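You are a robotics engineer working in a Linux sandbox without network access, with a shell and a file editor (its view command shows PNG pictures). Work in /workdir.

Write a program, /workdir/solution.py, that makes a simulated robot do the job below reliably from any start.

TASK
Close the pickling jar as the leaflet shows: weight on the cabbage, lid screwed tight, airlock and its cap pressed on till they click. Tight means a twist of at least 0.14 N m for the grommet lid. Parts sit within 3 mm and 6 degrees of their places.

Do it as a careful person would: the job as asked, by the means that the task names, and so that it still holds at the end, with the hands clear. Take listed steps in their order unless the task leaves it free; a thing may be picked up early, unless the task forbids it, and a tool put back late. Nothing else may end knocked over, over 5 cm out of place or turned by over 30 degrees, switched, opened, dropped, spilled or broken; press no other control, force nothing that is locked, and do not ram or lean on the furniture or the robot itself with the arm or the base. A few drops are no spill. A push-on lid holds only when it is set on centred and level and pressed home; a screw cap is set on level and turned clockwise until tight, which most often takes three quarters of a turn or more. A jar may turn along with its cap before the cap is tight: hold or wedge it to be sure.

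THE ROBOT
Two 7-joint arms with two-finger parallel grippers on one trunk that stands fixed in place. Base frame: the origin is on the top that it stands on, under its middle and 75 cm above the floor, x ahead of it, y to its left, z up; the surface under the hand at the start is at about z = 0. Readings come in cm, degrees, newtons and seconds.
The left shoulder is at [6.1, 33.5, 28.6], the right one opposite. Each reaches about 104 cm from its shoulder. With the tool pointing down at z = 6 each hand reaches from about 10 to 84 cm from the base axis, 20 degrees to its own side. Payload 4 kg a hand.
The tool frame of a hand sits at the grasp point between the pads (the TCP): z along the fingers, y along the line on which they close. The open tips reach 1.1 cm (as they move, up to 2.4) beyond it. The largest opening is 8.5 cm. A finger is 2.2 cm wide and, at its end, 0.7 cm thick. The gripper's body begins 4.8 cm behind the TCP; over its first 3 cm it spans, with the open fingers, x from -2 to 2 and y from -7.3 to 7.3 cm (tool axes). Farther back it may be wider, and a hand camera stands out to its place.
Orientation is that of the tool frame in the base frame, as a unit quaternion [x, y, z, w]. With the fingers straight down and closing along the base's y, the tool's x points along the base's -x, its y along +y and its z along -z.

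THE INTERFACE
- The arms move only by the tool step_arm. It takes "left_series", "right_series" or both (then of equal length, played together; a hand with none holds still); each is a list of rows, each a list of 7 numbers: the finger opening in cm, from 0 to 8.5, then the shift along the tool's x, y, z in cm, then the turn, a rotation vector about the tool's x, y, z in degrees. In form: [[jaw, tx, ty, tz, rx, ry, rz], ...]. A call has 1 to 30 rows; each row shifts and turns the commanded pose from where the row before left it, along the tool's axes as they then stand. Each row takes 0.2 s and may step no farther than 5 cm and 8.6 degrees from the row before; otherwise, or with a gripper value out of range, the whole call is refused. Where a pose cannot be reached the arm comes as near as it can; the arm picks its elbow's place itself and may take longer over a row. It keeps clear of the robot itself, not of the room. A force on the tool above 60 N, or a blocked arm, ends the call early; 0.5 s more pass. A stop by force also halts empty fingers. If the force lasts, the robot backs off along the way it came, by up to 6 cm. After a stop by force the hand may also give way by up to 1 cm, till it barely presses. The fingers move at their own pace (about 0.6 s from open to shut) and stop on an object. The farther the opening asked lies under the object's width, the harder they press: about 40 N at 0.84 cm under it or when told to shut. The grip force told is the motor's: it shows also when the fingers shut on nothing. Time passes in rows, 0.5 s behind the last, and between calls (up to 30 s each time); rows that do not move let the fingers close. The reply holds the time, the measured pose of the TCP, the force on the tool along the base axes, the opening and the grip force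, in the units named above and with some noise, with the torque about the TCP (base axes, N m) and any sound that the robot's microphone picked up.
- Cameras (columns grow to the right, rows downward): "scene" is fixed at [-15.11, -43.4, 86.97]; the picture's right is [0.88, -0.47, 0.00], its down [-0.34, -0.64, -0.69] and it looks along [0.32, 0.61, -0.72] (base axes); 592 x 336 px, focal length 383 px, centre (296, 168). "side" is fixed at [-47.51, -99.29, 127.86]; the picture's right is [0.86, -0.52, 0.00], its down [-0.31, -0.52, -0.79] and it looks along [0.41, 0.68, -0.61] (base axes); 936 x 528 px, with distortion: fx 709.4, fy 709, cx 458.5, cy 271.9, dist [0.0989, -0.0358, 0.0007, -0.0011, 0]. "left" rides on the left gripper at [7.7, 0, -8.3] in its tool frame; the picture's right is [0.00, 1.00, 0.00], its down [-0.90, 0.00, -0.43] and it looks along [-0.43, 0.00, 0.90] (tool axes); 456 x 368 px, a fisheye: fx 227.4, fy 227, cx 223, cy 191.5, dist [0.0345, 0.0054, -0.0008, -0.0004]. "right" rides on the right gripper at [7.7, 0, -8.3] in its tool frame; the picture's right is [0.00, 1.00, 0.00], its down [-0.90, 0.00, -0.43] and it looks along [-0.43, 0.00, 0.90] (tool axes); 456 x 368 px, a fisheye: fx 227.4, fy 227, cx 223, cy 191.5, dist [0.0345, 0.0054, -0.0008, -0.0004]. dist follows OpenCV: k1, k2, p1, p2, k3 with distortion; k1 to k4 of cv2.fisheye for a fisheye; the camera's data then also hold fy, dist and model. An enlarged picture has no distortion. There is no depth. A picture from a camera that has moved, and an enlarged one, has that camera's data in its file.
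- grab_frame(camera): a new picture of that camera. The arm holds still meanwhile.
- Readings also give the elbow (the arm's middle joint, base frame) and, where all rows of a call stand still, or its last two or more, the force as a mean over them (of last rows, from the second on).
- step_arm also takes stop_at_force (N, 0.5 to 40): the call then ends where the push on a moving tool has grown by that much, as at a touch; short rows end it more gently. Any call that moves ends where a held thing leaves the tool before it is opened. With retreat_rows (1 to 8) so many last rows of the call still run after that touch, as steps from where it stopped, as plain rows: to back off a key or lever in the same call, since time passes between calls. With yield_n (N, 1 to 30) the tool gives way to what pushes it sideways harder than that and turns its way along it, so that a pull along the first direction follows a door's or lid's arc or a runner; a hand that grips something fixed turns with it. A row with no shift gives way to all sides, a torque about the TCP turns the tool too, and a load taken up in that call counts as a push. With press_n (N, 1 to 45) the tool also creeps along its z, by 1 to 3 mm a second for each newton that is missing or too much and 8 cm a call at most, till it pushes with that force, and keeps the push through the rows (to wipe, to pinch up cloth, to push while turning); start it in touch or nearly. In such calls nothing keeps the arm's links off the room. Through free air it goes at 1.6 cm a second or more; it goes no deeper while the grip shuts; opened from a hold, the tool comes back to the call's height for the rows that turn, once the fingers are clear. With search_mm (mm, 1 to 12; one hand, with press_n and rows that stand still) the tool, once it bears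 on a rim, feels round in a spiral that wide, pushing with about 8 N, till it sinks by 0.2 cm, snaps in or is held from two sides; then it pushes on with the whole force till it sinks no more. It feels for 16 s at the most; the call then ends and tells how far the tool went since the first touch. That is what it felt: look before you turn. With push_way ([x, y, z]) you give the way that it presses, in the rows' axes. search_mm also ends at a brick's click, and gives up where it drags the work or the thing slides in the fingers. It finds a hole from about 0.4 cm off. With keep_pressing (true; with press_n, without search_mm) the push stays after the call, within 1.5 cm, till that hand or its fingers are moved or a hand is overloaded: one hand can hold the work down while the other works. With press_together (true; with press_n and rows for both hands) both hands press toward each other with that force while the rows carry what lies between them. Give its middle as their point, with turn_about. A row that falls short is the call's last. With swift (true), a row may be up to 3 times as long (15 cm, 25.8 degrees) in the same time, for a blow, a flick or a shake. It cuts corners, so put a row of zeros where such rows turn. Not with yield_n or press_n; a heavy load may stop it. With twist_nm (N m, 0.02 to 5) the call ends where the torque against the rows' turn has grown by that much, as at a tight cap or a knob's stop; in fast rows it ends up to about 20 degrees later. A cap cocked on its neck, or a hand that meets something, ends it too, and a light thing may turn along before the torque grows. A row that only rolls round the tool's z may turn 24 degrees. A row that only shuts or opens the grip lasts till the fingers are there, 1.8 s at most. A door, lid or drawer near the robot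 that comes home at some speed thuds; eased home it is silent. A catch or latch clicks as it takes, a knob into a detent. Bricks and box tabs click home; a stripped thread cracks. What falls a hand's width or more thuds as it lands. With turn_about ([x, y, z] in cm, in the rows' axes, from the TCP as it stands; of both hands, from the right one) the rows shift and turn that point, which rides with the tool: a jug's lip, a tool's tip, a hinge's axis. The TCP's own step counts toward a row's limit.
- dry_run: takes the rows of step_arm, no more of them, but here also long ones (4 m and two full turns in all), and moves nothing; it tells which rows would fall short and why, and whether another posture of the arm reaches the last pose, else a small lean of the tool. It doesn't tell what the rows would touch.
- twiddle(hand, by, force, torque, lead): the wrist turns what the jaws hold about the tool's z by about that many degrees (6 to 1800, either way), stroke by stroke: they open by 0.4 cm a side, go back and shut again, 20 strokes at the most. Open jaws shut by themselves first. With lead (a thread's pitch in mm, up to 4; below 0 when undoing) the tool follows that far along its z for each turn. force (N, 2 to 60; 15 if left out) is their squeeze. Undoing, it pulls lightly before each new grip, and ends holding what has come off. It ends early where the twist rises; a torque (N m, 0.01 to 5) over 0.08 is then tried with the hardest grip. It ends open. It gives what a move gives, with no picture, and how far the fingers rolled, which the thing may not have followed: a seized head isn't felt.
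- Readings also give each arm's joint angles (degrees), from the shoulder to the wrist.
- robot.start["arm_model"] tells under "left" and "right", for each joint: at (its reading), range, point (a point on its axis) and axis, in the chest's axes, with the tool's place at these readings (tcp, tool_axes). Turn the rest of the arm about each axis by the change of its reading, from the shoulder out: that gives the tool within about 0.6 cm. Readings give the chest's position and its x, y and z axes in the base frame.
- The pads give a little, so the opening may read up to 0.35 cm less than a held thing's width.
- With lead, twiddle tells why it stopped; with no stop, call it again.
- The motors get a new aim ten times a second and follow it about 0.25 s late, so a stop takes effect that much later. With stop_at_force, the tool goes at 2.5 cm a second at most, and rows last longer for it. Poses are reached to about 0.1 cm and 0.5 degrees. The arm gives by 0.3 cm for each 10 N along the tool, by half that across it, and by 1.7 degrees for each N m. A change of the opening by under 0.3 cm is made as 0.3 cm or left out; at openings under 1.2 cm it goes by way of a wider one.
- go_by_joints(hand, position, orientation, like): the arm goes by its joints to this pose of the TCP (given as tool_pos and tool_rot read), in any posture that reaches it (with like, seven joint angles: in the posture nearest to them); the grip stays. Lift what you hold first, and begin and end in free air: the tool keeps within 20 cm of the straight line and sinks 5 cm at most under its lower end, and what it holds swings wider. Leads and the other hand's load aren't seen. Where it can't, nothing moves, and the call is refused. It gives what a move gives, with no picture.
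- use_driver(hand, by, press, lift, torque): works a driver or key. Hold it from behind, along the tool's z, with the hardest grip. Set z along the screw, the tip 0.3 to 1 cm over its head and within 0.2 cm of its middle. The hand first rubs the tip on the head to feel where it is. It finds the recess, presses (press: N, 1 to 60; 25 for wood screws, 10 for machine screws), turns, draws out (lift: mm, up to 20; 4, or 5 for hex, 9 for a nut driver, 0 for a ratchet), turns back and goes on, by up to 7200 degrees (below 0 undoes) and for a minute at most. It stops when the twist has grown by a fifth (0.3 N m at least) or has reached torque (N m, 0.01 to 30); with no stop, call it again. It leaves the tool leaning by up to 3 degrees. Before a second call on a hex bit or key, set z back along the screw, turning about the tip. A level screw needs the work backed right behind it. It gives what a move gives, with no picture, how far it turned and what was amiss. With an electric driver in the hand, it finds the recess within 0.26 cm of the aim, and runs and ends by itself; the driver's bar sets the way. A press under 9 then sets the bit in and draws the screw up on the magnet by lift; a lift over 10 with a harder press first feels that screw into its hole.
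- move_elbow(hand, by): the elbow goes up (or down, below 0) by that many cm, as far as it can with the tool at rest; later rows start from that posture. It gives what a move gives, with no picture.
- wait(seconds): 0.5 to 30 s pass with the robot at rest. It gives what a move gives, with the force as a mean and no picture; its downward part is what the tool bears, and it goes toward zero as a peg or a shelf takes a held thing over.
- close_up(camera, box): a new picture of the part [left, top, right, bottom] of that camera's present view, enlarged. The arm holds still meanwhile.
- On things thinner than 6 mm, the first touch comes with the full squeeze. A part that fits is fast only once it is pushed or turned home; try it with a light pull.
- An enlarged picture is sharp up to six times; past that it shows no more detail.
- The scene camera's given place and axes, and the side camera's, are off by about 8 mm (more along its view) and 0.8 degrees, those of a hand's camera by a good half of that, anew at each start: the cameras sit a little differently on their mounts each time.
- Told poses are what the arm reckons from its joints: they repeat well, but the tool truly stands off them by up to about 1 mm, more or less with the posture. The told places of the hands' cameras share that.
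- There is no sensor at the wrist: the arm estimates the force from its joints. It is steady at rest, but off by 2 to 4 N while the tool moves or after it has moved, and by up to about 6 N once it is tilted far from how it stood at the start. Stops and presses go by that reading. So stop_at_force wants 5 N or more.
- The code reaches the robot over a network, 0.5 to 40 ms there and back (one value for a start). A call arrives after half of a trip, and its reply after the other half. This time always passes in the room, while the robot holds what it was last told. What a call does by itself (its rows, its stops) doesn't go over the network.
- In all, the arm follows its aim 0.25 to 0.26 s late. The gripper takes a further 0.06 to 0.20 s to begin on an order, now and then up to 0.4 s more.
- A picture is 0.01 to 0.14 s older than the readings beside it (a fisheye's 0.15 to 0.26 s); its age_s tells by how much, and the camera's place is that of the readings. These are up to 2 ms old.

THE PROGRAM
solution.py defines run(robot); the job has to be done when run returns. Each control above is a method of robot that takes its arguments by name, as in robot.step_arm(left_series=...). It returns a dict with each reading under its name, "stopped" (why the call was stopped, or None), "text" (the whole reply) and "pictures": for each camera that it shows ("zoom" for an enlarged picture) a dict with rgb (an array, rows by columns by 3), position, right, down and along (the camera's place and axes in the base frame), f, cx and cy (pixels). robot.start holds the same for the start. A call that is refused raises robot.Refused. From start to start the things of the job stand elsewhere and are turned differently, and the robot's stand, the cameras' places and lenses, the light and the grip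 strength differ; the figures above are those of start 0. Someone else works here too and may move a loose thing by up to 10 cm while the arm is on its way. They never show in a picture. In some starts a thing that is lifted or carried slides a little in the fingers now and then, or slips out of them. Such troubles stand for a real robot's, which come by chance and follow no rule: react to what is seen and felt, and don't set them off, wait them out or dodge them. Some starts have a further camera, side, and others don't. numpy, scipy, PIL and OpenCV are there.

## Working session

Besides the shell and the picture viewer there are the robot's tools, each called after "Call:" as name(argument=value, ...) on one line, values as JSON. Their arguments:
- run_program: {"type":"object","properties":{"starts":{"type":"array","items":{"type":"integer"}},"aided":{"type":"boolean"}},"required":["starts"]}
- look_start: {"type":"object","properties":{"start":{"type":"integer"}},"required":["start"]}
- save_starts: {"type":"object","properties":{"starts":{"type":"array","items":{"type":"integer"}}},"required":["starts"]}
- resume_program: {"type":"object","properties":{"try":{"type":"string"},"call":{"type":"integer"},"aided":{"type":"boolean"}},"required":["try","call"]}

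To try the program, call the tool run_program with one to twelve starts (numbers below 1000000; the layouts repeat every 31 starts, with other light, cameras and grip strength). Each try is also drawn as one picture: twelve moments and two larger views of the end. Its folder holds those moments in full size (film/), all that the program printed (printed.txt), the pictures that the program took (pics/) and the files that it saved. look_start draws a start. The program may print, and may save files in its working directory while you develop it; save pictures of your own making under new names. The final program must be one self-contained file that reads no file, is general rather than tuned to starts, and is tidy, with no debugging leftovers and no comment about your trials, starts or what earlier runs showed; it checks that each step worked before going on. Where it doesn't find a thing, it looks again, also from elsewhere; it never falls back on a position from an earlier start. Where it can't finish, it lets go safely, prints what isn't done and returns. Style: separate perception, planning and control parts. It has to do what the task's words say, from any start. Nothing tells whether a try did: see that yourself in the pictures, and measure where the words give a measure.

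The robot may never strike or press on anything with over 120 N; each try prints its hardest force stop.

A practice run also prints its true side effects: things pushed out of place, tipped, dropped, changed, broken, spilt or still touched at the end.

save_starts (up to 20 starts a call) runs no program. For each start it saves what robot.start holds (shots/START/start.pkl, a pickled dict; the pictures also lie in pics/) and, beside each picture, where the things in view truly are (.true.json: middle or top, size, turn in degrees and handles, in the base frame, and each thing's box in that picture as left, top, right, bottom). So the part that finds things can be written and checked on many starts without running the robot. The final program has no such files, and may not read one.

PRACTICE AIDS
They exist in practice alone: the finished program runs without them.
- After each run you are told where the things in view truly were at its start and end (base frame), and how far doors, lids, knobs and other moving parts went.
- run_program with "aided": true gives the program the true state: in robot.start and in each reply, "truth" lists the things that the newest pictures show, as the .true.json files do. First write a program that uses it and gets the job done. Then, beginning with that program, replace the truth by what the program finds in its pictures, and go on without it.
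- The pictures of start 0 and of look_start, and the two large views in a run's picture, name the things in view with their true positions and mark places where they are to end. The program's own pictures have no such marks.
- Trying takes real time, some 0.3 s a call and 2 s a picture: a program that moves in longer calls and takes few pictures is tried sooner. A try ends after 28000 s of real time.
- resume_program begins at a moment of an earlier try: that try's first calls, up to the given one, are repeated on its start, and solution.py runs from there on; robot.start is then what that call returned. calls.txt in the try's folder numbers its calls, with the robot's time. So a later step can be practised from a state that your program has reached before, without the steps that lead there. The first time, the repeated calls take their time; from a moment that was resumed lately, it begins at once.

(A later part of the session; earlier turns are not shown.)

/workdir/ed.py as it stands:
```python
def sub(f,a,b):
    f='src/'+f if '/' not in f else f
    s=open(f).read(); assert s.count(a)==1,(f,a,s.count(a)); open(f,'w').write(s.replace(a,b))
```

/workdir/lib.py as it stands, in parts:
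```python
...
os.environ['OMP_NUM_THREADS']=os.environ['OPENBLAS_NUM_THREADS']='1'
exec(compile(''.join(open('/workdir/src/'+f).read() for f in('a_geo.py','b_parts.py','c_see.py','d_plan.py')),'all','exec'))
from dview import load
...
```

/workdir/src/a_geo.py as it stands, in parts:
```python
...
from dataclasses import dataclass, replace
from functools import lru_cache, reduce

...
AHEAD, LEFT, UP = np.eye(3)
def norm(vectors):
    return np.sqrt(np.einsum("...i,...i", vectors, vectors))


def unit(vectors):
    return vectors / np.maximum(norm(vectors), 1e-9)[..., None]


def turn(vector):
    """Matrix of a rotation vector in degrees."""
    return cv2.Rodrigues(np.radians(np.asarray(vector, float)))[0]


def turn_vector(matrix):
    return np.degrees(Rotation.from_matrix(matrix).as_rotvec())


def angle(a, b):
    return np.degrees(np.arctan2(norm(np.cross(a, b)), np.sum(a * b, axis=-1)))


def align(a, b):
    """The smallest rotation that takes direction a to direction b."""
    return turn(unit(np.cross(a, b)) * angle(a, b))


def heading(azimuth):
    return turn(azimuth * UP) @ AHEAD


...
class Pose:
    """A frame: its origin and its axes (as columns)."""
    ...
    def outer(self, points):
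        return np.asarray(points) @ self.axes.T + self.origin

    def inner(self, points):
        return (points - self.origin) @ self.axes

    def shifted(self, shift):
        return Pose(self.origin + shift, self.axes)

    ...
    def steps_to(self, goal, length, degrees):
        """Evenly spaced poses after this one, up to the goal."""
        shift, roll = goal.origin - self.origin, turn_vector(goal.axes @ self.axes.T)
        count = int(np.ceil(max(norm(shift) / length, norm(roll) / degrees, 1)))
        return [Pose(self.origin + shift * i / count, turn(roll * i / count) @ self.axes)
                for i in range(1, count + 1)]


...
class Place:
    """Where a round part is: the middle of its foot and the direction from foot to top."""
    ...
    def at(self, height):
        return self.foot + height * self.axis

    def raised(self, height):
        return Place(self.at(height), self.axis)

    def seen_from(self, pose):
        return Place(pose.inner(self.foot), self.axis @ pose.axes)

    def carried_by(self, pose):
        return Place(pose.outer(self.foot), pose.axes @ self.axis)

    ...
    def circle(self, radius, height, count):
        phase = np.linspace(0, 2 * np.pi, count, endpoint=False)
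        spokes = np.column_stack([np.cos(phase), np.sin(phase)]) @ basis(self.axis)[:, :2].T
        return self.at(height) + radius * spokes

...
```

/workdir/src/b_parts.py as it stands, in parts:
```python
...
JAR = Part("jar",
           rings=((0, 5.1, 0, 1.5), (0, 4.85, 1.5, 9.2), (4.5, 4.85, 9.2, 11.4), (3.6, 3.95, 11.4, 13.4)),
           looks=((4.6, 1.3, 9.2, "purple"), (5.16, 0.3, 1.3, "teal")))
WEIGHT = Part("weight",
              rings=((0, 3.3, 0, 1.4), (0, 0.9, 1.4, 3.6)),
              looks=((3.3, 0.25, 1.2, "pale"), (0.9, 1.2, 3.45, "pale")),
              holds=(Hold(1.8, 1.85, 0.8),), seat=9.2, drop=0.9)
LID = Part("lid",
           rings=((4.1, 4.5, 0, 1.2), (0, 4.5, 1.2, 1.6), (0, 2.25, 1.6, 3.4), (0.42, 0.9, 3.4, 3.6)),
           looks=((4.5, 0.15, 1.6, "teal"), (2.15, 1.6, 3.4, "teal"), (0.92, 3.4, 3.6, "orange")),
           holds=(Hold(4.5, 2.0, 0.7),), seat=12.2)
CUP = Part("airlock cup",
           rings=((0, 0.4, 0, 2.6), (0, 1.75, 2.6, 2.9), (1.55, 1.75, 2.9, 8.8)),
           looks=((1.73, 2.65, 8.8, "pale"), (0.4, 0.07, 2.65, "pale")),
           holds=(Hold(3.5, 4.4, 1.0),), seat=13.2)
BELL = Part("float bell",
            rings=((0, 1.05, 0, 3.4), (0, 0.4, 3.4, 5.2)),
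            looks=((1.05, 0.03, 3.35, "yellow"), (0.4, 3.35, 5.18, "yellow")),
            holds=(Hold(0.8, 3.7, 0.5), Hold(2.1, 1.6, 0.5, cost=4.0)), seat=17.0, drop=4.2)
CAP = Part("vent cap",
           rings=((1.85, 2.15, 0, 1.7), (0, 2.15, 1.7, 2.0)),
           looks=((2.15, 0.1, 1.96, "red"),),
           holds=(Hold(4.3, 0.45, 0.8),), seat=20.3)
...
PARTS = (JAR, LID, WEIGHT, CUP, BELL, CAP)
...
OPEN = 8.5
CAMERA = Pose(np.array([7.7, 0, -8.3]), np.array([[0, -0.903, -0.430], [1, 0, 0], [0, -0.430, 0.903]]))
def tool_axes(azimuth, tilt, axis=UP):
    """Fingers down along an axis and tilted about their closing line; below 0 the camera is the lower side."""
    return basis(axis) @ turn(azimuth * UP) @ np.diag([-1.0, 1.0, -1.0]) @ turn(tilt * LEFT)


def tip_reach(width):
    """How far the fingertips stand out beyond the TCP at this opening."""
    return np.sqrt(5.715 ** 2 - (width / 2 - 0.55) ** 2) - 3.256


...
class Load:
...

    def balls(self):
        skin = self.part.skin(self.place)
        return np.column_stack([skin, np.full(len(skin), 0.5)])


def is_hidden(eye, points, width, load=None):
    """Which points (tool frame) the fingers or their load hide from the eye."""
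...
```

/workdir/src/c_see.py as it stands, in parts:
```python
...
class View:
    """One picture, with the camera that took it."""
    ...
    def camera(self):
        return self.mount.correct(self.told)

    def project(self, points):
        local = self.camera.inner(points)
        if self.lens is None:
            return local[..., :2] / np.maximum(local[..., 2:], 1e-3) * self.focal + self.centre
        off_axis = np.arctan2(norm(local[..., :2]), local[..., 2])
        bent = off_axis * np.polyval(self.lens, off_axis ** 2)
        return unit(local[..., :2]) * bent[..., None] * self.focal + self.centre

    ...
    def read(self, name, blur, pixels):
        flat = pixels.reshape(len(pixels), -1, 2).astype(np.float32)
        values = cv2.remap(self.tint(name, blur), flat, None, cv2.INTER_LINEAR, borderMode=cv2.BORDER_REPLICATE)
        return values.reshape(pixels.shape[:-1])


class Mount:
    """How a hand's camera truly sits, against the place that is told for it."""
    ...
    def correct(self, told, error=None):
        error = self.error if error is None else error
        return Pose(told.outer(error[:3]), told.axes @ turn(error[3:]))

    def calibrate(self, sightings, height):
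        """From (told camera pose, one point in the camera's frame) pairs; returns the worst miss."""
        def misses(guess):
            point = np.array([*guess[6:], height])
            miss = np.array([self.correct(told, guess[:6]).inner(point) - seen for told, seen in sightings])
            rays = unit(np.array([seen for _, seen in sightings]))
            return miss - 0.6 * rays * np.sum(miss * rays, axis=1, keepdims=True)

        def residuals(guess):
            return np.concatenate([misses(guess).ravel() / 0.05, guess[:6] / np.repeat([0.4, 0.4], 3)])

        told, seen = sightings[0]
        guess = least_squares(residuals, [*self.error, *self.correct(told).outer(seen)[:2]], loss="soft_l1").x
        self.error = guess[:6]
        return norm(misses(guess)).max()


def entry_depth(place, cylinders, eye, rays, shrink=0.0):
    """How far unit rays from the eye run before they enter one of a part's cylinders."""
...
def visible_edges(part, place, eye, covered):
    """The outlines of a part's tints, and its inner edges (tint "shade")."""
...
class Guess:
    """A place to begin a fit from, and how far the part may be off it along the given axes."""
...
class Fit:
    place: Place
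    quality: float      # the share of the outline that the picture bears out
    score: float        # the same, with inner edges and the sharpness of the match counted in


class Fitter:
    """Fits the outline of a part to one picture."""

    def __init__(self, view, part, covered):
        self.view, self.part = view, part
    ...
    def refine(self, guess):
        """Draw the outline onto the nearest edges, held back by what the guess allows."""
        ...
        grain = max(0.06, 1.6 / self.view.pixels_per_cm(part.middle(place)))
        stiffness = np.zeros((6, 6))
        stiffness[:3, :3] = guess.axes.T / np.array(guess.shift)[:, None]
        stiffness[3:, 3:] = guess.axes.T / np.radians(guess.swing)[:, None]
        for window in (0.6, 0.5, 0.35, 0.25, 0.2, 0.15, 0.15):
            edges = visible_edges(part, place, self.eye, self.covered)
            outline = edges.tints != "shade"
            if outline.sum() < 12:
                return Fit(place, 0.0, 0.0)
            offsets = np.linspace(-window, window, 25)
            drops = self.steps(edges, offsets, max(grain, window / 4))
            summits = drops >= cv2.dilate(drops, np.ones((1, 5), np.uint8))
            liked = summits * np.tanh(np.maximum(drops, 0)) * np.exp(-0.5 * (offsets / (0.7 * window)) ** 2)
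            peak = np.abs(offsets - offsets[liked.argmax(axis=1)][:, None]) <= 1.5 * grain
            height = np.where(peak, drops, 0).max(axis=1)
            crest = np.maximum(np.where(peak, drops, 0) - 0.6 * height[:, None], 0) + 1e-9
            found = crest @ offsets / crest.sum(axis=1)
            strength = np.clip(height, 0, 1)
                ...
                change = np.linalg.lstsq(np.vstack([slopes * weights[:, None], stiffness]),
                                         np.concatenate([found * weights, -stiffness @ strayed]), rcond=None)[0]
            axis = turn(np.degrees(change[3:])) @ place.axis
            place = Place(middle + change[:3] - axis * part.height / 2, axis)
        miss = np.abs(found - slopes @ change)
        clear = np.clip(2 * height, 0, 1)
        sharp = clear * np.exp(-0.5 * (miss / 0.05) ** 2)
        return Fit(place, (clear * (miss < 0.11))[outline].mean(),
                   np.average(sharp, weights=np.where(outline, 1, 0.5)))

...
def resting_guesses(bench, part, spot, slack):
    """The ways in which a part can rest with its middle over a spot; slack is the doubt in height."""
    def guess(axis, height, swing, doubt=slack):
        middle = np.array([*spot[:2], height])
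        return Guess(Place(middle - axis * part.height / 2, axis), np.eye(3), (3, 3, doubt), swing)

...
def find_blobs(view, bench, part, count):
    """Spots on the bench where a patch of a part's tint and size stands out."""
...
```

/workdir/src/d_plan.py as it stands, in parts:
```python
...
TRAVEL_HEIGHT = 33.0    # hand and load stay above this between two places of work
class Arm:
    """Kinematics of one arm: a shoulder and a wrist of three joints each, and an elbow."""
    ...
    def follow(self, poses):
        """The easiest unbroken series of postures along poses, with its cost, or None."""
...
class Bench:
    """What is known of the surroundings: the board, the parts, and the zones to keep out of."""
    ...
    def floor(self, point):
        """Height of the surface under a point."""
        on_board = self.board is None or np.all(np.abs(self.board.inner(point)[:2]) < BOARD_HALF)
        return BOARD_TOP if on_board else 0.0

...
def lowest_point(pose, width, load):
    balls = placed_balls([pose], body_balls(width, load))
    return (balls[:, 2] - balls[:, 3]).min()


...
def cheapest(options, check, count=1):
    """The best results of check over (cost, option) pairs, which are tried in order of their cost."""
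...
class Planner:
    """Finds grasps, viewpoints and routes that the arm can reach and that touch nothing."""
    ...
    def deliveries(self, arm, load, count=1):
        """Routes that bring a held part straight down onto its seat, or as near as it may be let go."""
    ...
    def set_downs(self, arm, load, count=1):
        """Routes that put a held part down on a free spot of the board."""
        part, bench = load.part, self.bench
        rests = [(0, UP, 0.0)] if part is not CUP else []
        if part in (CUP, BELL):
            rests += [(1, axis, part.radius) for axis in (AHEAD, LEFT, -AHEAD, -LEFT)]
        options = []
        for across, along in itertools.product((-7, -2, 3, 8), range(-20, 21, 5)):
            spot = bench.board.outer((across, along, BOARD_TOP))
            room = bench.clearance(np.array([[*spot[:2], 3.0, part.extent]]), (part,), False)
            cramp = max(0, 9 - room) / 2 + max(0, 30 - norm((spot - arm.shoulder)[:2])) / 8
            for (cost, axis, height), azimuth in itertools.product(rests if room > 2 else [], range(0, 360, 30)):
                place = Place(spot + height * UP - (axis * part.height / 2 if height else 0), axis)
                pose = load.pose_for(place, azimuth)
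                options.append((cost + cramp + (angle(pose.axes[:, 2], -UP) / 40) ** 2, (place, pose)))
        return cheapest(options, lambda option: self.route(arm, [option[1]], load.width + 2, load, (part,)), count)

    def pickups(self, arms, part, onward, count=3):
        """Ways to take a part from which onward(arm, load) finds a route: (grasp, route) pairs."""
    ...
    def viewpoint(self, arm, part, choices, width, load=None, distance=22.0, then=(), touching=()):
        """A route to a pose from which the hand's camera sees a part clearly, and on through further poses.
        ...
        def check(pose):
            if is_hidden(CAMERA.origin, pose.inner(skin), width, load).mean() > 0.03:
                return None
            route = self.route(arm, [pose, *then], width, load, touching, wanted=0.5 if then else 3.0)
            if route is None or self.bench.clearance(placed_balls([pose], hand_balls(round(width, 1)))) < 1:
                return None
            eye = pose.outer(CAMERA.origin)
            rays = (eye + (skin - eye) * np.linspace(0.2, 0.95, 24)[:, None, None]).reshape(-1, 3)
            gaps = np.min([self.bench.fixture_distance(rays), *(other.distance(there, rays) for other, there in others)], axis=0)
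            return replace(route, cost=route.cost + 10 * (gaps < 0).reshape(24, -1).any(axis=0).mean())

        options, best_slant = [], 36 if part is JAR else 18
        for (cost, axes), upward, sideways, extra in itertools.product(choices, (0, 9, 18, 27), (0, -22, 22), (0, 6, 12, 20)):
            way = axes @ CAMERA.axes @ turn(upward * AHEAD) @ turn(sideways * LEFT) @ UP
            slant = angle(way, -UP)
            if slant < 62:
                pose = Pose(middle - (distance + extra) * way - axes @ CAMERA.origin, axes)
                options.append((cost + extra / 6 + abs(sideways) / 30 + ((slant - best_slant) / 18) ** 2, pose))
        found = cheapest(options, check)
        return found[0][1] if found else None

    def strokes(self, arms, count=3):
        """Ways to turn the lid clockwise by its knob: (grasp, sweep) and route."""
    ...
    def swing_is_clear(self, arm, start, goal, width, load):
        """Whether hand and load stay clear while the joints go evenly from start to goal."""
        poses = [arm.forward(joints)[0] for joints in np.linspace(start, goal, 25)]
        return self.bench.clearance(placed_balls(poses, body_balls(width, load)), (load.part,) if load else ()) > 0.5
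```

```bash
cd /workdir && python3 - <<'E'
from ed import sub
# ---- perception: Eye
s=open('src/c_see.py').read()
s+='''

class Eye:
    """The camera on one hand: measures parts on the bench, on the jar and in the fingers."""

    def __init__(self, robot, hand, bench):
        self.robot, self.hand, self.bench = robot, hand, bench
        self.mount = Mount()
        self.whole = View(robot.start["pictures"][hand.side], self.mount)

    def overview(self):
        return View(self.robot.grab_frame(camera=self.hand.side)["pictures"][self.hand.side], self.mount)

    def close_up(self, centre, radius):
        """An enlarged picture of what lies within a radius of a point; None if that is out of view."""
        whole, pose = self.whole, self.hand.pose
        whole.told = Pose(pose.outer(CAMERA.origin), pose.axes @ CAMERA.axes)
        if not whole.shows(centre):
            return None
        pixels = whole.project(Place(centre, unit(centre - whole.camera.origin)).circle(1.1 * radius, 0, 12))
        middle, half = (pixels.max(axis=0) + pixels.min(axis=0)) / 2, max(np.ptp(pixels, axis=0).max() / 2, 32)
        box = np.clip([middle - half, middle + half], 0, whole.size).astype(int)
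        return View(self.robot.close_up(camera=self.hand.side, box=box.ravel().tolist())["pictures"]["zoom"], self.mount)

    def fitter(self, view, part):
        """A fitter that leaves out what the fingers and the other parts hide."""
        hand, eye = self.hand, view.camera.origin
        pose, load = hand.pose, hand.load
        others = [(other, place) for other, place in self.bench.places.items()
                  if other is not part and other is not (load and load.part)]

        def covered(points):
            hidden = is_hidden(pose.inner(eye), pose.inner(points), hand.width, None if load and load.part is part else load)
            for other, place in others:
                if other is not JAR or part.seat > 0 and norm((points.mean(axis=0) - place.foot)[:2]) > JAR.radius:
                    hidden |= entry_depth(place, other.looks, eye, unit(points - eye), -0.1) < norm(points - eye) - 0.4
            return hidden

        return Fitter(view, part, covered)

    def measure(self, part, guesses, reach):
        view = self.close_up(part.middle(guesses[0].place), part.extent + reach + 0.5)
        return self.fitter(view, part).best(guesses, reach) if view else Fit(guesses[0].place, 0.0, 0.0, None)

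    def resting(self, part, spot, reach=2.5):
        """A part that rests on the bench within reach of a spot."""
        return self.measure(part, resting_guesses(self.bench, part, spot, 0.1 if self.mount.known else 0.5), reach)

    def upright(self, part, place, slack, swing=0.7, reach=1.5):
        """A part that stands near a place; slack is the doubt in its height."""
        return self.measure(part, [Guess(place, np.eye(3), (3, 3, slack), (swing, swing, 1))], reach)

    def search(self, view, part):
        """The best fit of a part among the likely spots of an overview, or None."""
        fits = []
        for spot in find_blobs(view, self.bench, part, 5):
            if all(other is part or other.distance(place, spot[None]) > 0 for other, place in self.bench.places.items()):
                fits.append(self.resting(part, spot))
                if fits[-1].quality > 0.9:
                    break
        best = max(fits, key=lambda fit: fit.quality, default=None)
        return best if best and best.shows(part) else None

    def held(self):
        """The part in the fingers, which may have slid or swung between the pads."""
        pose, load = self.hand.pose, self.hand.load
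        place, axes = load.place.carried_by(pose), pose.axes[:, [0, 2, 1]]
        view = self.close_up(load.part.middle(place), load.part.extent + 1.5)
        fitter = self.fitter(view, load.part)
        fit = fitter.refine(Guess(place, axes, (0.25, 0.25, 0.04), (1, 1, 3)))
        if fit.quality < 0.85:
            pivot, guesses = pose.outer((0, 0, tip_reach(load.width) - 0.8)), []
            for swing in (0, 7, -7, 15, -15, 25, -25, 40, -40):
                rotation = turn(swing * pose.axes[:, 1])
                swung = Place(pivot + rotation @ (place.foot - pivot), rotation @ place.axis)
                guesses.append(Guess(swung, axes, (1, 1, 0.04), (2, 2, 10)))
            fit = max(fit, fitter.best(guesses, 1.5), key=lambda entry: entry.score)
        return fit
'''
open('src/c_see.py','w').write(s)
sub('c_see.py','''    score: float        # the same, with inner edges and the sharpness of the match counted in
''','''    score: float        # the same, with inner edges and the sharpness of the match counted in
    view: View

    def shows(self, part):
        """Whether the match is good enough to take it for that part; glass has weak edges."""
        return self.quality > (0.4 if part is JAR else 0.7)
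''')
sub('c_see.py','return Fit(place, 0.0, 0.0)\n            offsets','return Fit(place, 0.0, 0.0, self.view)\n            offsets')
sub('c_see.py','np.average(sharp, weights=np.where(outline, 1, 0.5)))','np.average(sharp, weights=np.where(outline, 1, 0.5)), self.view)')
sub('c_see.py','''    def calibrate(self, sightings, height):
        """From (told camera pose, one point in the camera's frame) pairs; returns the worst miss."""
        def misses(guess):
            point = np.array([*guess[6:], height])
            miss = np.array([self.correct(told, guess[:6]).inner(point) - seen for told, seen in sightings])
''','''    def calibrate(self, sightings, height, slack):
        """From (told camera pose, one point in the camera's frame) pairs and that point's height.

        Returns by how much each sighting is missed.
        """
        def misses(guess):
            miss = np.array([self.correct(told, guess[:6]).inner(guess[6:]) - seen for told, seen in sightings])
''')
sub('c_see.py','guess[:6] / np.repeat([0.4, 0.4], 3)])','guess[:6] / 0.4, [(guess[8] - height) / slack]])')
sub('c_see.py','*self.correct(told).outer(seen)[:2]], loss','*self.correct(told).outer(seen)], loss')
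sub('c_see.py','return norm(misses(guess)).max()','return norm(misses(guess))')
# ---- planner
sub('d_plan.py','''        return cheapest(options, lambda option: self.route(arm, [option[1]], load.width + 2, load, (part,)), count)
''','''        found = cheapest(options, lambda pose: self.route(arm, [pose], load.width + 2, load, (part,)), count)
        return [route for _, route in found]
''')
sub('d_plan.py','/ 40) ** 2, (place, pose)))','/ 40) ** 2, pose))')
sub('d_plan.py','''            if is_hidden(CAMERA.origin, pose.inner(skin), width, load).mean() > 0.03:
                return None
''','''            rays = unit(CAMERA.inner(pose.inner(skin)))
            if np.any(np.abs(rays[:, :2]) > (0.8, 0.7)) or is_hidden(CAMERA.origin, pose.inner(skin), width, load).mean() > 0.03:
                return None
''')
sub('d_plan.py','(0, 9, 18, 27), (0, -22, 22), (0, 6, 12, 20))','(0, 9, 18, 27), (0, -20, 20, -36, 36), (0, 6, 12, 20))')
E
cat > src/e_ctl.py <<'E'

# ======================================================================================
# Control
# ======================================================================================

class Trouble(Exception):
    """A step did not go as it should."""


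class Hand:
    """Moves one arm and its gripper, and reads what they feel."""

    def __init__(self, robot, side, planner):
        self.robot, self.side, self.planner = robot, side, planner
        self.arm = Arm(robot.start, side)
        self.eye = Eye(robot, self, planner.bench)
        self.reply = robot.start
        self.jaw = OPEN
        self.load = None
        self.parked = False
        self.pushing = False
        self.way_out = []

    def reading(self, name):
        return np.array(self.reply[f"{self.side}_{name}"], float)

    @property
    def pose(self):
        return Pose(self.reading("tool_pos"), Rotation.from_quat(self.reading("tool_rot")).as_matrix())

    @property
    def width(self):
        return float(self.reading("gripper_width"))

    @property
    def clicked(self):
        return any(line.startswith("heard") and ("snap" in line or "click" in line)
                   for line in self.reply["text"].splitlines())

    @property
    def load_place(self):
        return self.load.place.carried_by(self.pose)

    def rest(self, seconds=0.5):
        self.reply = self.robot.wait(seconds=seconds)

    def check_grip(self):
        if self.load and self.width < self.load.width - 0.45:
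            part, self.load = self.load.part, None
            raise Trouble(f"the {part.name} is no longer in the fingers")

    def run_rows(self, rows, **options):
        """Play rows; True if they ran to their end."""
        for first in range(0, len(rows), 30):
            self.reply = self.robot.step_arm(**{f"{self.side}_series": rows[first:first + 30]}, **options)
            self.check_grip()
            if self.reply["stopped"]:
                return False
        return True

    def rows(self, goals, length=4.0, degrees=8.0):
        rows, pose = [], self.pose
        for goal in goals:
            for step in pose.steps_to(goal, length, degrees):
                shift, roll = pose.inner(step.origin), turn_vector(pose.axes.T @ step.axes)
                rows.append([self.jaw, *map(float, shift), *map(float, roll)])
                pose = step
        return rows

    def still(self, count):
        return [[self.jaw, 0, 0, 0, 0, 0, 0]] * count

    def can_follow(self, goals):
        answer = self.robot.dry_run(**{f"{self.side}_series": self.rows(goals, 100.0, 30.0)})
        return not answer.get(f"{self.side} hand would fall short")

    def move(self, *goals, length=3.0):
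        """Go through poses in free air."""
        if not self.run_rows(self.rows(goals, length)) or norm(self.pose.origin - goals[-1].origin) > 0.6:
            self.rest()
            self.check_grip()
            raise Trouble(f"the {self.side} hand did not get where it was sent")

    def feel(self, goal, length, force=6.0):
        """Go slowly toward a pose; True if something was met on the way."""
        for _ in range(4):
            before = self.reading("wrist_force")
            if self.run_rows(self.rows([goal], length), stop_at_force=force):
                return norm(self.pose.origin - goal.origin) > 0.5
            if norm(self.reading("wrist_force") - before) > 4 or norm(goal.origin - self.pose.origin) < 0.1:
                break
        return True

    def set_jaw(self, width):
        if abs(width - self.jaw) > 0.01:
            self.jaw = float(width)
            self.run_rows(self.still(2))

    def grip(self, load):
        """Close on a part; the opening tells whether it is there."""
        self.set_jaw(max(load.width - 1.0, 0))
        if abs(self.width - load.width) > 0.4:
            raise Trouble(f"the fingers did not close on the {load.part.name}")
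        self.load = load

    def press(self, force, rows, **options):
        """Push straight down with a force while the rows play."""
        self.pushing = True
        return self.run_rows(rows, press_n=force, push_way=(-UP @ self.pose.axes).tolist(), **options)

    def ease(self):
        """Take the push off, so that the hand does not sink when it lets go."""
        if self.pushing:
            self.press(3, self.still(12))
            self.pushing = False

    def release(self, clearance):
        self.ease()
        width, self.load = self.width, None
        self.set_jaw(min(width + clearance, OPEN))

    def rise(self, height=TRAVEL_HEIGHT):
        """Back out the way the hand came in, then go straight up."""
        self.ease()
        if self.way_out:
            self.run_rows(self.rows([self.way_out.pop()], 1.5))
        missing = height - lowest_point(self.pose, self.width, self.load)
        if missing > 0.7:
            self.run_rows(self.rows([self.pose.shifted(missing * UP)]))

    def swing(self, pose, joints):
        """Go by the joints to a pose in free air; False if the robot will not."""
        self.parked = False
        try:
            self.reply = self.robot.go_by_joints(
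                hand=self.side, position=pose.origin.tolist(), like=joints.tolist(),
                orientation=Rotation.from_matrix(pose.axes).as_quat().tolist())
        except self.robot.Refused:
            return False
        self.check_grip()
        return not self.reply["stopped"]

    def go_high(self, position):
        pose = Pose(np.array(position, float), tool_axes(0, 0))
        return self.swing(pose, self.arm.follow([pose])[1][0])

    def go_home(self):
        return self.go_high((34, 0.7 * self.arm.shoulder[1], 52))

    def park(self):
        """Stand by, high up and to the arm's own side."""
        if not self.parked:
            spot = (22, 2 * self.arm.shoulder[1], 50)
            self.rise(TRAVEL_HEIGHT + 6)
            self.parked = self.go_high(spot) or (self.go_home() and self.go_high(spot))

    def enter(self, route):
        """Travel to the top of a route; False if the arm cannot get there or cannot follow it."""
        self.rise()
        clear = self.planner.swing_is_clear(self.arm, self.reading("joint angles"), route.joints, self.width, self.load)
        if not (clear and self.swing(route.poses[0], route.joints)):
            high = route.poses[0].shifted(8 * UP)
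            if not (self.go_home() and (self.swing(high, route.joints) or self.swing(route.poses[0], route.joints))):
                return False
        return self.can_follow(route.poses)
E
cat > src/f_job.py <<'E'

# ======================================================================================
# The job
# ======================================================================================

ATTEMPTS = 6
CALIBRATION_VIEWS = ((0, 0, 20), (90, -20, 34), (180, 0, 20), (270, 15, 30), (45, -35, 20), (315, -15, 24), (135, 10, 26))
THREAD_RISE = 0.6       # a lid that is only set on stands this much above its seat
ENTRY = {WEIGHT: 4.6, LID: 1.6, CUP: 3.0, BELL: 5.4, CAP: 2.2}     # from this far above its seat a part may touch
LID_PRESS = 20          # keeps the jar from turning along
TIGHT = 0.3             # the twist that counts as tight, with room for the error of the reading


class Job:
    """The leaflet's steps, each of them checked and tried again where it fails."""

    def __init__(self, robot):
        self.bench = Bench()
        self.planner = Planner(self.bench)
        self.right, self.left = (Hand(robot, side, self.planner) for side in ("right", "left"))
        self.hands = {hand.arm: hand for hand in (self.right, self.left)}
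        self.arms = [(self.right.arm, 0.0), (self.left.arm, 1.5)]
        self.seated = set()

    # ---- looking ----

    def claim(self, hand):
        """Give a hand the room over the bench."""
        (self.left if hand is self.right else self.right).park()

    def hover(self, hand, x, y):
        """An overview from high above a spot."""
        self.claim(hand)
        hand.rise(TRAVEL_HEIGHT + 4)
        if not (hand.go_high((x, y, 42)) or hand.go_home() and hand.go_high((x, y, 42))):
            raise Trouble("the hand cannot get above the bench")
        hand.rest()
        return hand.eye.overview()

    def find_board(self):
        found = []
        for y in (-17, -45, 10, -31, -3):
            view = self.hover(self.right, 29, y)
            found.append((*find_board(view), view))
            if found[-1][0] > 0.85:
                break
        score, self.bench.board, view = max(found, key=lambda entry: entry[0])
        if score < 0.55:
            raise Trouble("the board is not to be seen")
        return view

    def survey(self, parts):
        """Look for loose parts from one spot after the other, until all of them are found."""
        missing = list(parts)
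        for part in missing:
            self.bench.places.pop(part, None)
        for across, along in ((3, -14), (3, 14), (10, 0), (-2, 30), (-2, -30), (14, -20), (14, 20)):
            x, y, _ = self.bench.board.outer((across, along, 0))
            hand = self.left if y > 12 and across != 3 else self.right
            view = self.hover(hand, x, max(y, -60) if hand is self.left else np.clip(y, -62, 10) if y > -10 else y)
            for part in list(missing):
                fit = hand.eye.search(view, part)
                if fit:
                    self.bench.places[part] = fit.place
                    missing.remove(part)
            if not missing:
                return
        raise Trouble("not to be seen: " + ", ".join(part.name for part in missing))

    def approach(self, hand, part, choices, distance=22.0):
        """Bring the camera to where it sees a part well; False if there is no such place."""
        route = self.planner.viewpoint(hand.arm, part, choices, hand.width, hand.load, distance)
        if route is None or not hand.enter(route):
            return False
        hand.move(*route.poses)
        hand.rest()
        return True

    def inspect(self, hand, part):
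        """Look at a part from any handy side."""
        self.claim(hand)
        choices = [(abs(tilt) / 15 + angle(hand.pose.axes[:, 0], -heading(azimuth)) / 90, tool_axes(azimuth, tilt))
                   for azimuth in range(0, 360, 45) for tilt in (0, -20, 20)]
        if not (self.approach(hand, part, choices) or self.approach(hand, part, choices[1::2], 32.0)):
            raise Trouble(f"there is no view of the {part.name}")

    def sight(self, hand, part):
        """Measure a loose part anew from where the hand is; if it is gone, look round for it."""
        fit = hand.eye.resting(part, part.middle(self.bench.places[part]), 1.5)
        if not fit.shows(part):
            fit = hand.eye.search(hand.eye.overview(), part)
        if fit is None:
            del self.bench.places[part]
            raise Trouble(f"the {part.name} is not where it was")
        self.bench.places[part] = fit.place

    def calibrate(self, hand):
        """Learn how a hand's camera sits, from views of the lid from several sides."""
        mount, sightings = hand.eye.mount, []
        place = self.bench.places[LID]
        for azimuth, tilt, distance in CALIBRATION_VIEWS:
            choices = [(abs(a) / 40 + abs(b) / 15, tool_axes(azimuth + a, tilt + b))
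                       for a in (0, 30, -30, 60, -60) for b in (0, 15, -15)]
            if not self.approach(hand, LID, choices, distance):
                continue
            fit = hand.eye.upright(LID, place, 3, 0.7 if place.tilt < 3 else 5)
            if not fit.shows(LID):
                break
            sightings.append((fit.view.told, fit.view.camera.inner(LID.middle(fit.place))))
            if len(sightings) >= 5:
                height, slack = LID.middle(place)[2], 0.3
                if place.tilt < 3 and LID not in self.seated:
                    height, slack = self.bench.floor(place.foot) + LID.height / 2, 0.02
                misses = mount.calibrate(sightings, height, slack)
                if misses.max() < 0.12:
                    mount.known = True
                    return
                del sightings[misses.argmax()]
        mount.error = np.zeros(6)
        if LID not in self.seated:
            del self.bench.places[LID]
        raise Trouble(f"the views of the {hand.side} camera do not agree")

    def prepare(self):
        """Find the board and the parts, and measure them with a camera whose seat is known."""
        hand = self.right
        view = self.find_board()
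        self.survey(PARTS)
        self.calibrate(hand)
        self.bench.board = find_board(view)[1]
        self.survey(PARTS)

    def ready(self, hand):
        self.claim(hand)
        if not hand.eye.mount.known:
            self.calibrate(hand)

    def sight_jar(self, hand):
        """Measure where the jar stands, by its lid once that is on."""
        places = self.bench.places
        if LID not in self.seated:
            return self.sight(hand, JAR)
        fit = hand.eye.upright(LID, places[LID], 0.1)
        if not fit.shows(LID):
            fit = hand.eye.upright(LID, places[LID], 0.1, reach=11.0)
        if not fit.shows(LID):
            raise Trouble("the lid on the jar is not to be seen")
        self.shift_jar(fit.place.foot)

    def shift_jar(self, spot):
        for part in (JAR, *self.seated):
            self.bench.places[part] = Place(np.array([*spot[:2], self.bench.places[part].foot[2]]), UP)

    def sight_load(self, hand):
        """Measure the part in the fingers; returns how far it has shifted."""
        load, fit = hand.load, hand.eye.held()
        if not fit.shows(load.part):
            return 0.0
        hand.load = replace(load, place=fit.place.seen_from(hand.pose))
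        return norm(hand.load.place.foot - load.place.foot)

    # ---- taking and bringing ----

    def reach_for(self, hand, grasp, route):
        """Go down a route with a last look on the way, and end with the fingers round the part."""
        part, old = grasp.part, self.bench.places[grasp.part]
        look = self.sight_jar if part in self.seated else partial(self.sight, part=part)
        viewing = self.planner.viewpoint(hand.arm, part, [(0, route.poses[1].axes)], grasp.opening, None, 18.0,
                                         route.poses[1:], (part,))
        hand.rise()
        hand.set_jaw(grasp.opening)
        if viewing and hand.enter(viewing):
            hand.move(*viewing.poses[:2])
            hand.rest()
            look(hand)
        else:
            self.inspect(hand, part)
            look(hand)
            if not hand.enter(route):
                return None
        new = self.bench.places[part]
        if norm(part.middle(new) - part.middle(old)) > 0.35 or angle(new.axis, old.axis) > 4:
            raise Trouble(f"the {part.name} is not quite where it was seen")
        poses = [pose.turned(align(old.axis, new.axis), old.foot).shifted(new.foot - old.foot) for pose in route.poses[1:]]
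        return poses

    def take(self, ways):
        """Pick a part up by the first of the ways that the arm can follow."""
        for grasp, route in ways:
            hand = self.hands[route.arm]
            self.ready(hand)
            poses = self.reach_for(hand, grasp, route)
            if poses is None:
                continue
            hand.move(poses[0])
            hand.way_out = poses[:1]
            if hand.feel(poses[1], 0.5):
                raise Trouble(f"the fingers met something on the way to the {grasp.part.name}")
            hand.grip(grasp.load())
            del self.bench.places[grasp.part]
            hand.rise()
            hand.rest()
            self.sight_load(hand)
            return hand
        raise Trouble("the arm cannot follow any of the planned ways")

    def put_down(self, hand):
        """Set the held part on a free spot of the board."""
        part = hand.load.part
        route = next((route for route in self.planner.set_downs(hand.arm, hand.load, 3) if hand.enter(route)), None)
        if route is None:
            raise Trouble(f"there is no room to put the {part.name} down")
        hand.move(route.poses[-1].shifted(2 * UP))
        hand.feel(route.poses[-1].shifted(-0.3 * UP), 0.2)
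        self.bench.places[part] = hand.load_place
        hand.release(1.5)
        hand.rise()

    def fetch(self, part):
        """The hand that holds a part so that it can be brought to the jar."""
        for hand in self.hands.values():
            if hand.load and self.planner.deliveries(hand.arm, hand.load):
                return hand
            if hand.load:
                self.put_down(hand)
        for _ in range(3):
            ways = self.planner.pickups(self.arms, part, self.planner.deliveries)
            if ways:
                return self.take(ways)
            ways = self.planner.pickups(self.arms, part, self.planner.set_downs)
            if not ways:
                break
            self.put_down(self.take(ways))
        self.inspect(self.right, part)
        self.sight(self.right, part)
        raise Trouble(f"the {part.name} is out of the fingers' reach")

    def bring(self, hand):
        """Carry the held part over the jar and line it up; returns the tool's pose at the seat."""
        part, target = hand.load.part, LID if LID in self.seated else JAR
        for route in self.planner.deliveries(hand.arm, hand.load, 3):
            old, pose = self.bench.places[JAR], route.poses[-1]
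            drop = hand.load.place.carried_by(pose).foot[2] - old.at(part.seat)[2]
            above = pose.shifted((ENTRY[part] - drop + 1.0) * UP)
            viewing = self.planner.viewpoint(hand.arm, target, [(0, pose.axes)], hand.width, hand.load, 20.0, [above])
            if viewing and hand.enter(viewing):
                hand.move(*viewing.poses[:2])
                hand.rest()
                self.sight_jar(hand)
            else:
                self.inspect(hand, target)
                self.sight_jar(hand)
                if not hand.enter(route):
                    continue
            if norm(self.bench.places[JAR].foot - old.foot) > 1.0:
                raise Trouble("the jar is not where it was seen")
            seat = self.bench.places[JAR].raised(part.seat + drop)
            for _ in range(3):
                pose = hand.load.pose_near(seat, pose)
                hand.move(pose.shifted((ENTRY[part] - drop + 1.0) * UP))
                hand.rest()
                if self.sight_load(hand) < 0.3:
                    break
            pose = hand.load.pose_near(seat, pose)
            hand.move(pose.shifted((ENTRY[part] - drop) * UP))
            return pose
        raise Trouble(f"the arm cannot bring the {part.name} to the jar")

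    def standing_off(self, hand):
        """How far the held part is above its seat."""
        return hand.load_place.foot[2] - self.bench.places[JAR].at(hand.load.part.seat)[2]

    def let_go(self, hand, above=0.0):
        part = hand.load.part
        self.seated.add(part)
        self.bench.places[part] = self.bench.places[JAR].raised(part.seat + above)
        hand.release(1.0)
        hand.rise()

    # ---- the steps ----

    def lay_in(self, part):
        """Lower a part to its seat, or as near as the fingers can go, and let it go."""
        hand = self.fetch(part)
        pose = self.bring(hand)
        if hand.feel(pose, 0.3) and hand.pose.origin[2] > pose.origin[2] + 0.6:
            raise Trouble(f"the {part.name} caught on the way in")
        self.let_go(hand)

    def set_lid(self):
        hand = self.fetch(LID)
        pose = self.bring(hand)
        if not hand.feel(pose.shifted(-0.3 * UP), 0.15) or self.standing_off(hand) > THREAD_RISE + 0.35:
            raise Trouble("the lid did not come to sit on the thread")
        self.let_go(hand, self.standing_off(hand))

    def stroke(self, hand, grasp, start, sweep):
        """One clockwise turn of the lid, pressing down; returns the twist that it bore at the end."""
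        def turned(degrees):
            return hand.rows([hand.pose.turned(turn(-step * UP), self.bench.places[LID].foot)
                              for step in np.linspace(0, degrees, 1 + int(np.ceil(degrees / 5)))[1:]])

        hand.move(start.shifted(0.6 * UP))
        hand.feel(start, 0.3)
        hand.grip(grasp.load())
        hand.press(LID_PRESS, hand.still(5))
        if not hand.press(LID_PRESS, turned(sweep - 6), twist_nm=0.45):
            hand.press(LID_PRESS, turned(6) + hand.still(2))
        held = hand.reading("torque")[2]
        hand.ease()
        self.bench.places[LID] = Place(np.array([*self.bench.places[LID].foot[:2], hand.load_place.foot[2]]), UP)
        hand.release(grasp.opening - grasp.hold.width)
        return held - hand.reading("torque")[2]

    def tighten_lid(self):
        for grasp, sweep, route in self.planner.strokes(self.arms):
            hand = self.hands[route.arm]
            self.ready(hand)
            poses = self.reach_for(hand, grasp, route)
            if poses is None:
                continue
            hand.move(poses[0].shifted(3 * UP))
            for _ in range(0, 1000, sweep):
                lid = self.bench.places[LID]
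                start = grasp.load().pose_near(lid, poses[0])
                twist = self.stroke(hand, grasp, start, sweep)
                if twist > TIGHT and self.bench.places[LID].foot[2] < self.bench.places[JAR].at(LID.seat + 0.3)[2]:
                    hand.rise()
                    return
                here = hand.pose.shifted(0.6 * UP)
                back = start.shifted((here.origin[2] - start.origin[2]) * UP)
                hand.move(here, *[back.turned(turn(-left * UP), lid.foot) for left in range(sweep - 30, -1, -30)
                                  if left < angle(here.axes[:, 1], start.axes[:, 1])], back)
            raise Trouble("the lid does not get tight")
        raise Trouble("no hand can turn the lid")

    def click_on(self, part):
        """Press a part home, harder and harder until it clicks."""
        hand = self.fetch(part)
        pose = self.bring(hand)
        hand.feel(pose.shifted(-0.5 * UP), 0.15)
        clicked = hand.clicked
        if not clicked and self.standing_off(hand) > 0.8:
            hand.press(10, hand.still(3), search_mm=3)
            clicked = hand.clicked
        for force in (15, 25, 35, 45):
            if clicked or self.standing_off(hand) > 0.8:
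                break
            hand.press(force, hand.still(8))
            clicked = hand.clicked
        if not clicked:
            raise Trouble(f"the {part.name} did not click")
        self.let_go(hand)

    def recover(self):
        """Get the hands clear, and look for what has gone missing."""
        for hand in self.hands.values():
            if not hand.parked:
                if hand.load is None and hand.width < hand.jaw + 0.3 + 9 and hand.way_out:
                    hand.release(2.0)
                hand.rise()
        held = [hand.load.part for hand in self.hands.values() if hand.load]
        missing = [part for part in PARTS if part not in self.bench.places and part not in held]
        if missing and self.right.eye.mount.known:
            self.survey(missing)

    def attempt(self, step):
        """Try a step until it works; returns the last trouble if it never does."""
        trouble = None
        for _ in range(ATTEMPTS):
            try:
                if trouble:
                    self.recover()
                step()
                return None
            except Trouble as error:
                trouble = error
                print(f"{error}")
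        return trouble

    def leave(self):
        """Put down what is still held, and take the hands away."""
        for hand in self.hands.values():
            try:
                hand.rise()
                if hand.load:
                    self.put_down(hand)
            except Trouble as error:
                print(error)

    def do(self):
        steps = [("find the parts", self.prepare),
                 ("put the weight on the cabbage", partial(self.lay_in, WEIGHT)),
                 ("set the lid on", self.set_lid),
                 ("screw the lid tight", self.tighten_lid),
                 ("press the airlock cup on", partial(self.click_on, CUP)),
                 ("put the float bell in", partial(self.lay_in, BELL)),
                 ("press the vent cap on", partial(self.click_on, CAP))]
        while steps and self.attempt(steps[0][1]) is None:
            steps.pop(0)
        self.leave()
        print("Not done: " + "; ".join(name for name, _ in steps) if steps else "The jar is closed.")


def run(robot):
    Job(robot).do()
E
python3 - <<'E'
import sys;sys.path.insert(0,'/workdir')
from ed import sub
sub('a_geo.py','lru_cache, reduce','lru_cache, partial, reduce')
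sub('b_parts.py','''    def balls(self):
        skin''','''    def pose_near(self, goal, pose):
        """The tool pose that puts the part at a place with the least turn from a given pose."""
        axes = align(pose.axes @ self.place.axis, goal.axis) @ pose.axes
        return Pose(goal.foot - axes @ self.place.foot, axes)

    def balls(self):
        skin''')
E
cat > src/dev_log.py <<'E'

# ---- dev logging (never in the final file)
import time as _t, pickle as _pk
np.set_printoptions(precision=2,suppress=True,linewidth=200)
_N={JAR:'pickling jar',WEIGHT:'pickle weight',LID:'grommet lid',CUP:'airlock cup',BELL:'float bell',CAP:'vent cap'}
_F=open('log.txt','w');_T={};_S={'n':0,'clock':0,'t0':_t.time()}
def _log(*a): print('%6.1f %4.0f #%d'%(_S['clock'],_t.time()-_S['t0'],_S['n']),*a,file=_F,flush=True)
class _R:
    def __init__(s,r): s.r=r;s.start=r.start;s.Refused=r.Refused;_T.update({t['name']:t for t in r.start.get('truth',[])})
    def __getattr__(s,n):
        def call(**k):
            _S['n']+=1
            try: a=getattr(s.r,n)(**k)
            except s.Refused as e: _log('  REFUSED',n,str(e)[:200]);raise
            _S['clock']=a.get('clock',_S['clock'])
            for t in a.get('truth',[]) or []:
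                o=_T.get(t['name'])
                if o and t['name'] in _N.values() and n in('close_up','grab_frame') and norm(np.subtract(o['centre'],t['centre']))>1 and max(o['centre'][2],t['centre'][2])<9: _log('  TRUTH MOVED',t['name'],o['centre'],t['centre'])
                _T[t['name']]=t
            ex=[l[:150] for l in a['text'].splitlines() if l.startswith(('heard','stopped','the '))]
            if n=='step_arm' and (ex or len(k)>1):
                h='left' if 'left_series' in k else 'right'
                _log('    step',len(k[h+'_series']),{x:y for x,y in k.items() if 'series' not in x and x!='push_way'},a[h+'_tool_pos'],'F',a[h+'_wrist_force'],'T',a[h+'_torque'][2],'w',a[h+'_gripper_width'],ex or '')
            elif ex or (n=='dry_run' and any('short' in x and a[x] for x in a)): _log('    ',n,ex or a['text'][:300])
            return a
        return call
_K=[]
def _fitlog(tag,eye,part,f):
    t=_T.get(_N[part]);e=''
    if t: e='err %s tilt %.1f/%s'%(part.middle(f.place)-t['centre'],f.place.tilt,t.get('tilt'))
    _log('   fit',tag,part.name,'q%.2f s%.2f'%(f.quality,f.score),f.place.foot,'t%.1f'%f.place.tilt,e)
    if f.view is not None:
        ed=visible_edges(part,f.place,f.view.camera.origin,eye.fitter(f.view,part).covered);im=f.view.rgb[...,::-1].astype(np.uint8).copy()
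        for p,t in zip(f.view.project(ed.points),ed.tints): cv2.circle(im,(int(p[0]*16),int(p[1]*16)),16,(255,0,0) if t=='shade' else (0,255,0),-1,cv2.LINE_AA,4)
        cv2.imwrite('fit%03d_%s_%s.jpg'%(_S['n'],tag,part.name.split()[-1]),im)
def _wrap(c,n,after=None,before=None):
    f=getattr(c,n)
    def g(s,*a,**k):
        if before: before(s,*a,**k)
        t=_t.time();r=f(s,*a,**k)
        if after: after(s,r,_t.time()-t,*a,**k)
        return r
    setattr(c,n,g)
_wrap(Eye,'measure',lambda s,r,t,part,*a,**k:_fitlog('see',s,part,r))
_wrap(Eye,'held',lambda s,r,t:_fitlog('held',s,s.hand.load.part,r))
_wrap(Mount,'calibrate',lambda s,r,t,*a:_log('  calib',s.error,r))
_wrap(Planner,'pickups',lambda s,r,t,arms,p,on,*a:_log(' pickups',p.name,on.__name__,'%.0fs'%t,[(ro.arm.side,g.hold.width,g.tilt,g.skew,round(ro.cost,1)) for g,ro in r]))
_wrap(Planner,'strokes',lambda s,r,t,*a:_log(' strokes','%.0fs'%t,[(ro.arm.side,g.tilt,sw,round(ro.cost,1)) for g,sw,ro in r]))
_wrap(Planner,'viewpoint',lambda s,r,t,arm,p,*a,**k:_log('  viewpoint',p.name,'%.1fs'%t,r and round(r.cost,1)) if r is None or t>3 else 0)
_wrap(Hand,'enter',lambda s,r,t,ro:0 if r else _log('  enter failed',ro.poses[0].origin))
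_wrap(Hand,'grip',lambda s,r,t,l:_log('  grip',s.side,l.part.name,s.width,s.pose.origin))
_wrap(Job,'stroke',lambda s,r,t,*a:_log('  stroke twist %.2f lid z %.2f'%(r,s.bench.places[LID].foot[2])))
_wrap(Job,'let_go',before=lambda s,h,*a:_log('  let go',h.load.part.name,'off %.2f'%s.standing_off(h)))
_wrap(Job,'attempt',before=lambda s,st:_log('STEP',getattr(st,'__name__',None) or st.args[0].name))
_init=Trouble.__init__
def _ti(s,*a): _log('TROUBLE',*a);_init(s,*a)
Trouble.__init__=_ti
_run=run
def run(robot):
    _run(_R(robot));_log('END')
E
cat > build.sh <<'E'
#!/bin/sh
cd /workdir; cat src/a_geo.py src/b_parts.py src/c_see.py src/d_plan.py src/e_ctl.py src/f_job.py > solution.py
for x in "$@"; do cat src/dev_$x.py >> solution.py; done
python3 -c "import ast;ast.parse(open('/workdir/solution.py').read())"
E
chmod +x build.sh; ./build.sh log
```

```text
(no output)
```

Call:
run_program(starts=[0], aided=true)

```text
start 0: the program ran to its end; ended at 599 s after 330 calls; force stops 0; side effects: none; picture: runs/018_start0/film.png
truly, at the start (base frame, cm): pickling jar middle [22.0, 2.0, 7.8], turned -90.0 degrees; pickle weight middle [35.1, 20.9, 2.9], turned 92.0 degrees; float bell middle [12.7, 4.8, 3.7], turned -115.0 degrees; grommet lid middle [23.8, 18.2, 2.9], turned -10.0 degrees; airlock cup middle [12.6, 16.4, 2.8], turned -85.0 degrees; vent cap middle [22.2, -21.1, 2.1], turned 43.0 degrees; nutcracker lever middle [40.8, 60.0, 19.6], turned to -95.0 degrees (shut -95.0, open 0.0); pickling leaflet middle [50.5, 3.0, 13.3], turned -90.0 degrees; pickling board middle [25.5, 3.0, 2.1], turned -90.0 degrees; masa ball middle [50.1, 29.9, 3.3]; pastry dough middle [57.1, 44.0, 3.3]; pastry board middle [57.0, 40.0, 0.8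], turned 180.0 degrees; masa ball middle [59.1, 28.9, 3.3]; butter churn crank middle [72.0, 63.1, 23.7], turned to -0.0 degrees (shut 0.0, open 360.0); scrap cup middle [55.0, 59.5, 3.0], turned 180.0 degrees; bean jug middle [47.0, -27.1, 4.3], turned -90.0 degrees
truly, at the end (base frame, cm): pickling jar middle [22.3, 2.6, 7.8], turned -95.0 degrees; pickle weight middle [22.4, 2.3, 12.1], turned 106.0 degrees; float bell middle [22.3, 2.7, 20.7], turned 46.0 degrees; grommet lid middle [22.3, 2.6, 15.1], turned 158.0 degrees; airlock cup middle [22.3, 2.6, 18.7], turned -60.0 degrees; vent cap middle [28.4, -12.0, 2.1], turned 13.0 degrees; cherry stoner plunger middle [27.0, 79.0, 18.7], slid to -0.0 (shut 0.0, open 3.4); nutcracker lever middle [40.8, 60.0, 19.6], turned to -95.0 degrees (shut -95.0, open 0.0); pickling leaflet middle [50.5, 3.0, 13.3], turned -90.0 degrees; pickling board middle [25.5, 3.0, 2.1], turned -90.0 degrees; bean jug middle [47.0, -27.1, 4.3], turned -90.0 degrees
truly, parts that move: nutcracker lever turns from -95 (shut) to 0 (open) degrees: -95 at the start, -95 to -95 on the way, -95 at the end; butter churn crank turns from 0 (shut) to 360 (open) degrees: -0 at the start, -0 to -0 on the way, -0 at the end; cherry stoner plunger slides from 0 (shut) to 34 (open) mm: -0 at the start, -0 to -0 on the way, -0 at the end
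the vent cap did not click
the vent cap did not click
the vent cap did not click
the vent cap did not click
the vent cap did not click
the vent cap did not click
Not done: press the vent cap on
```

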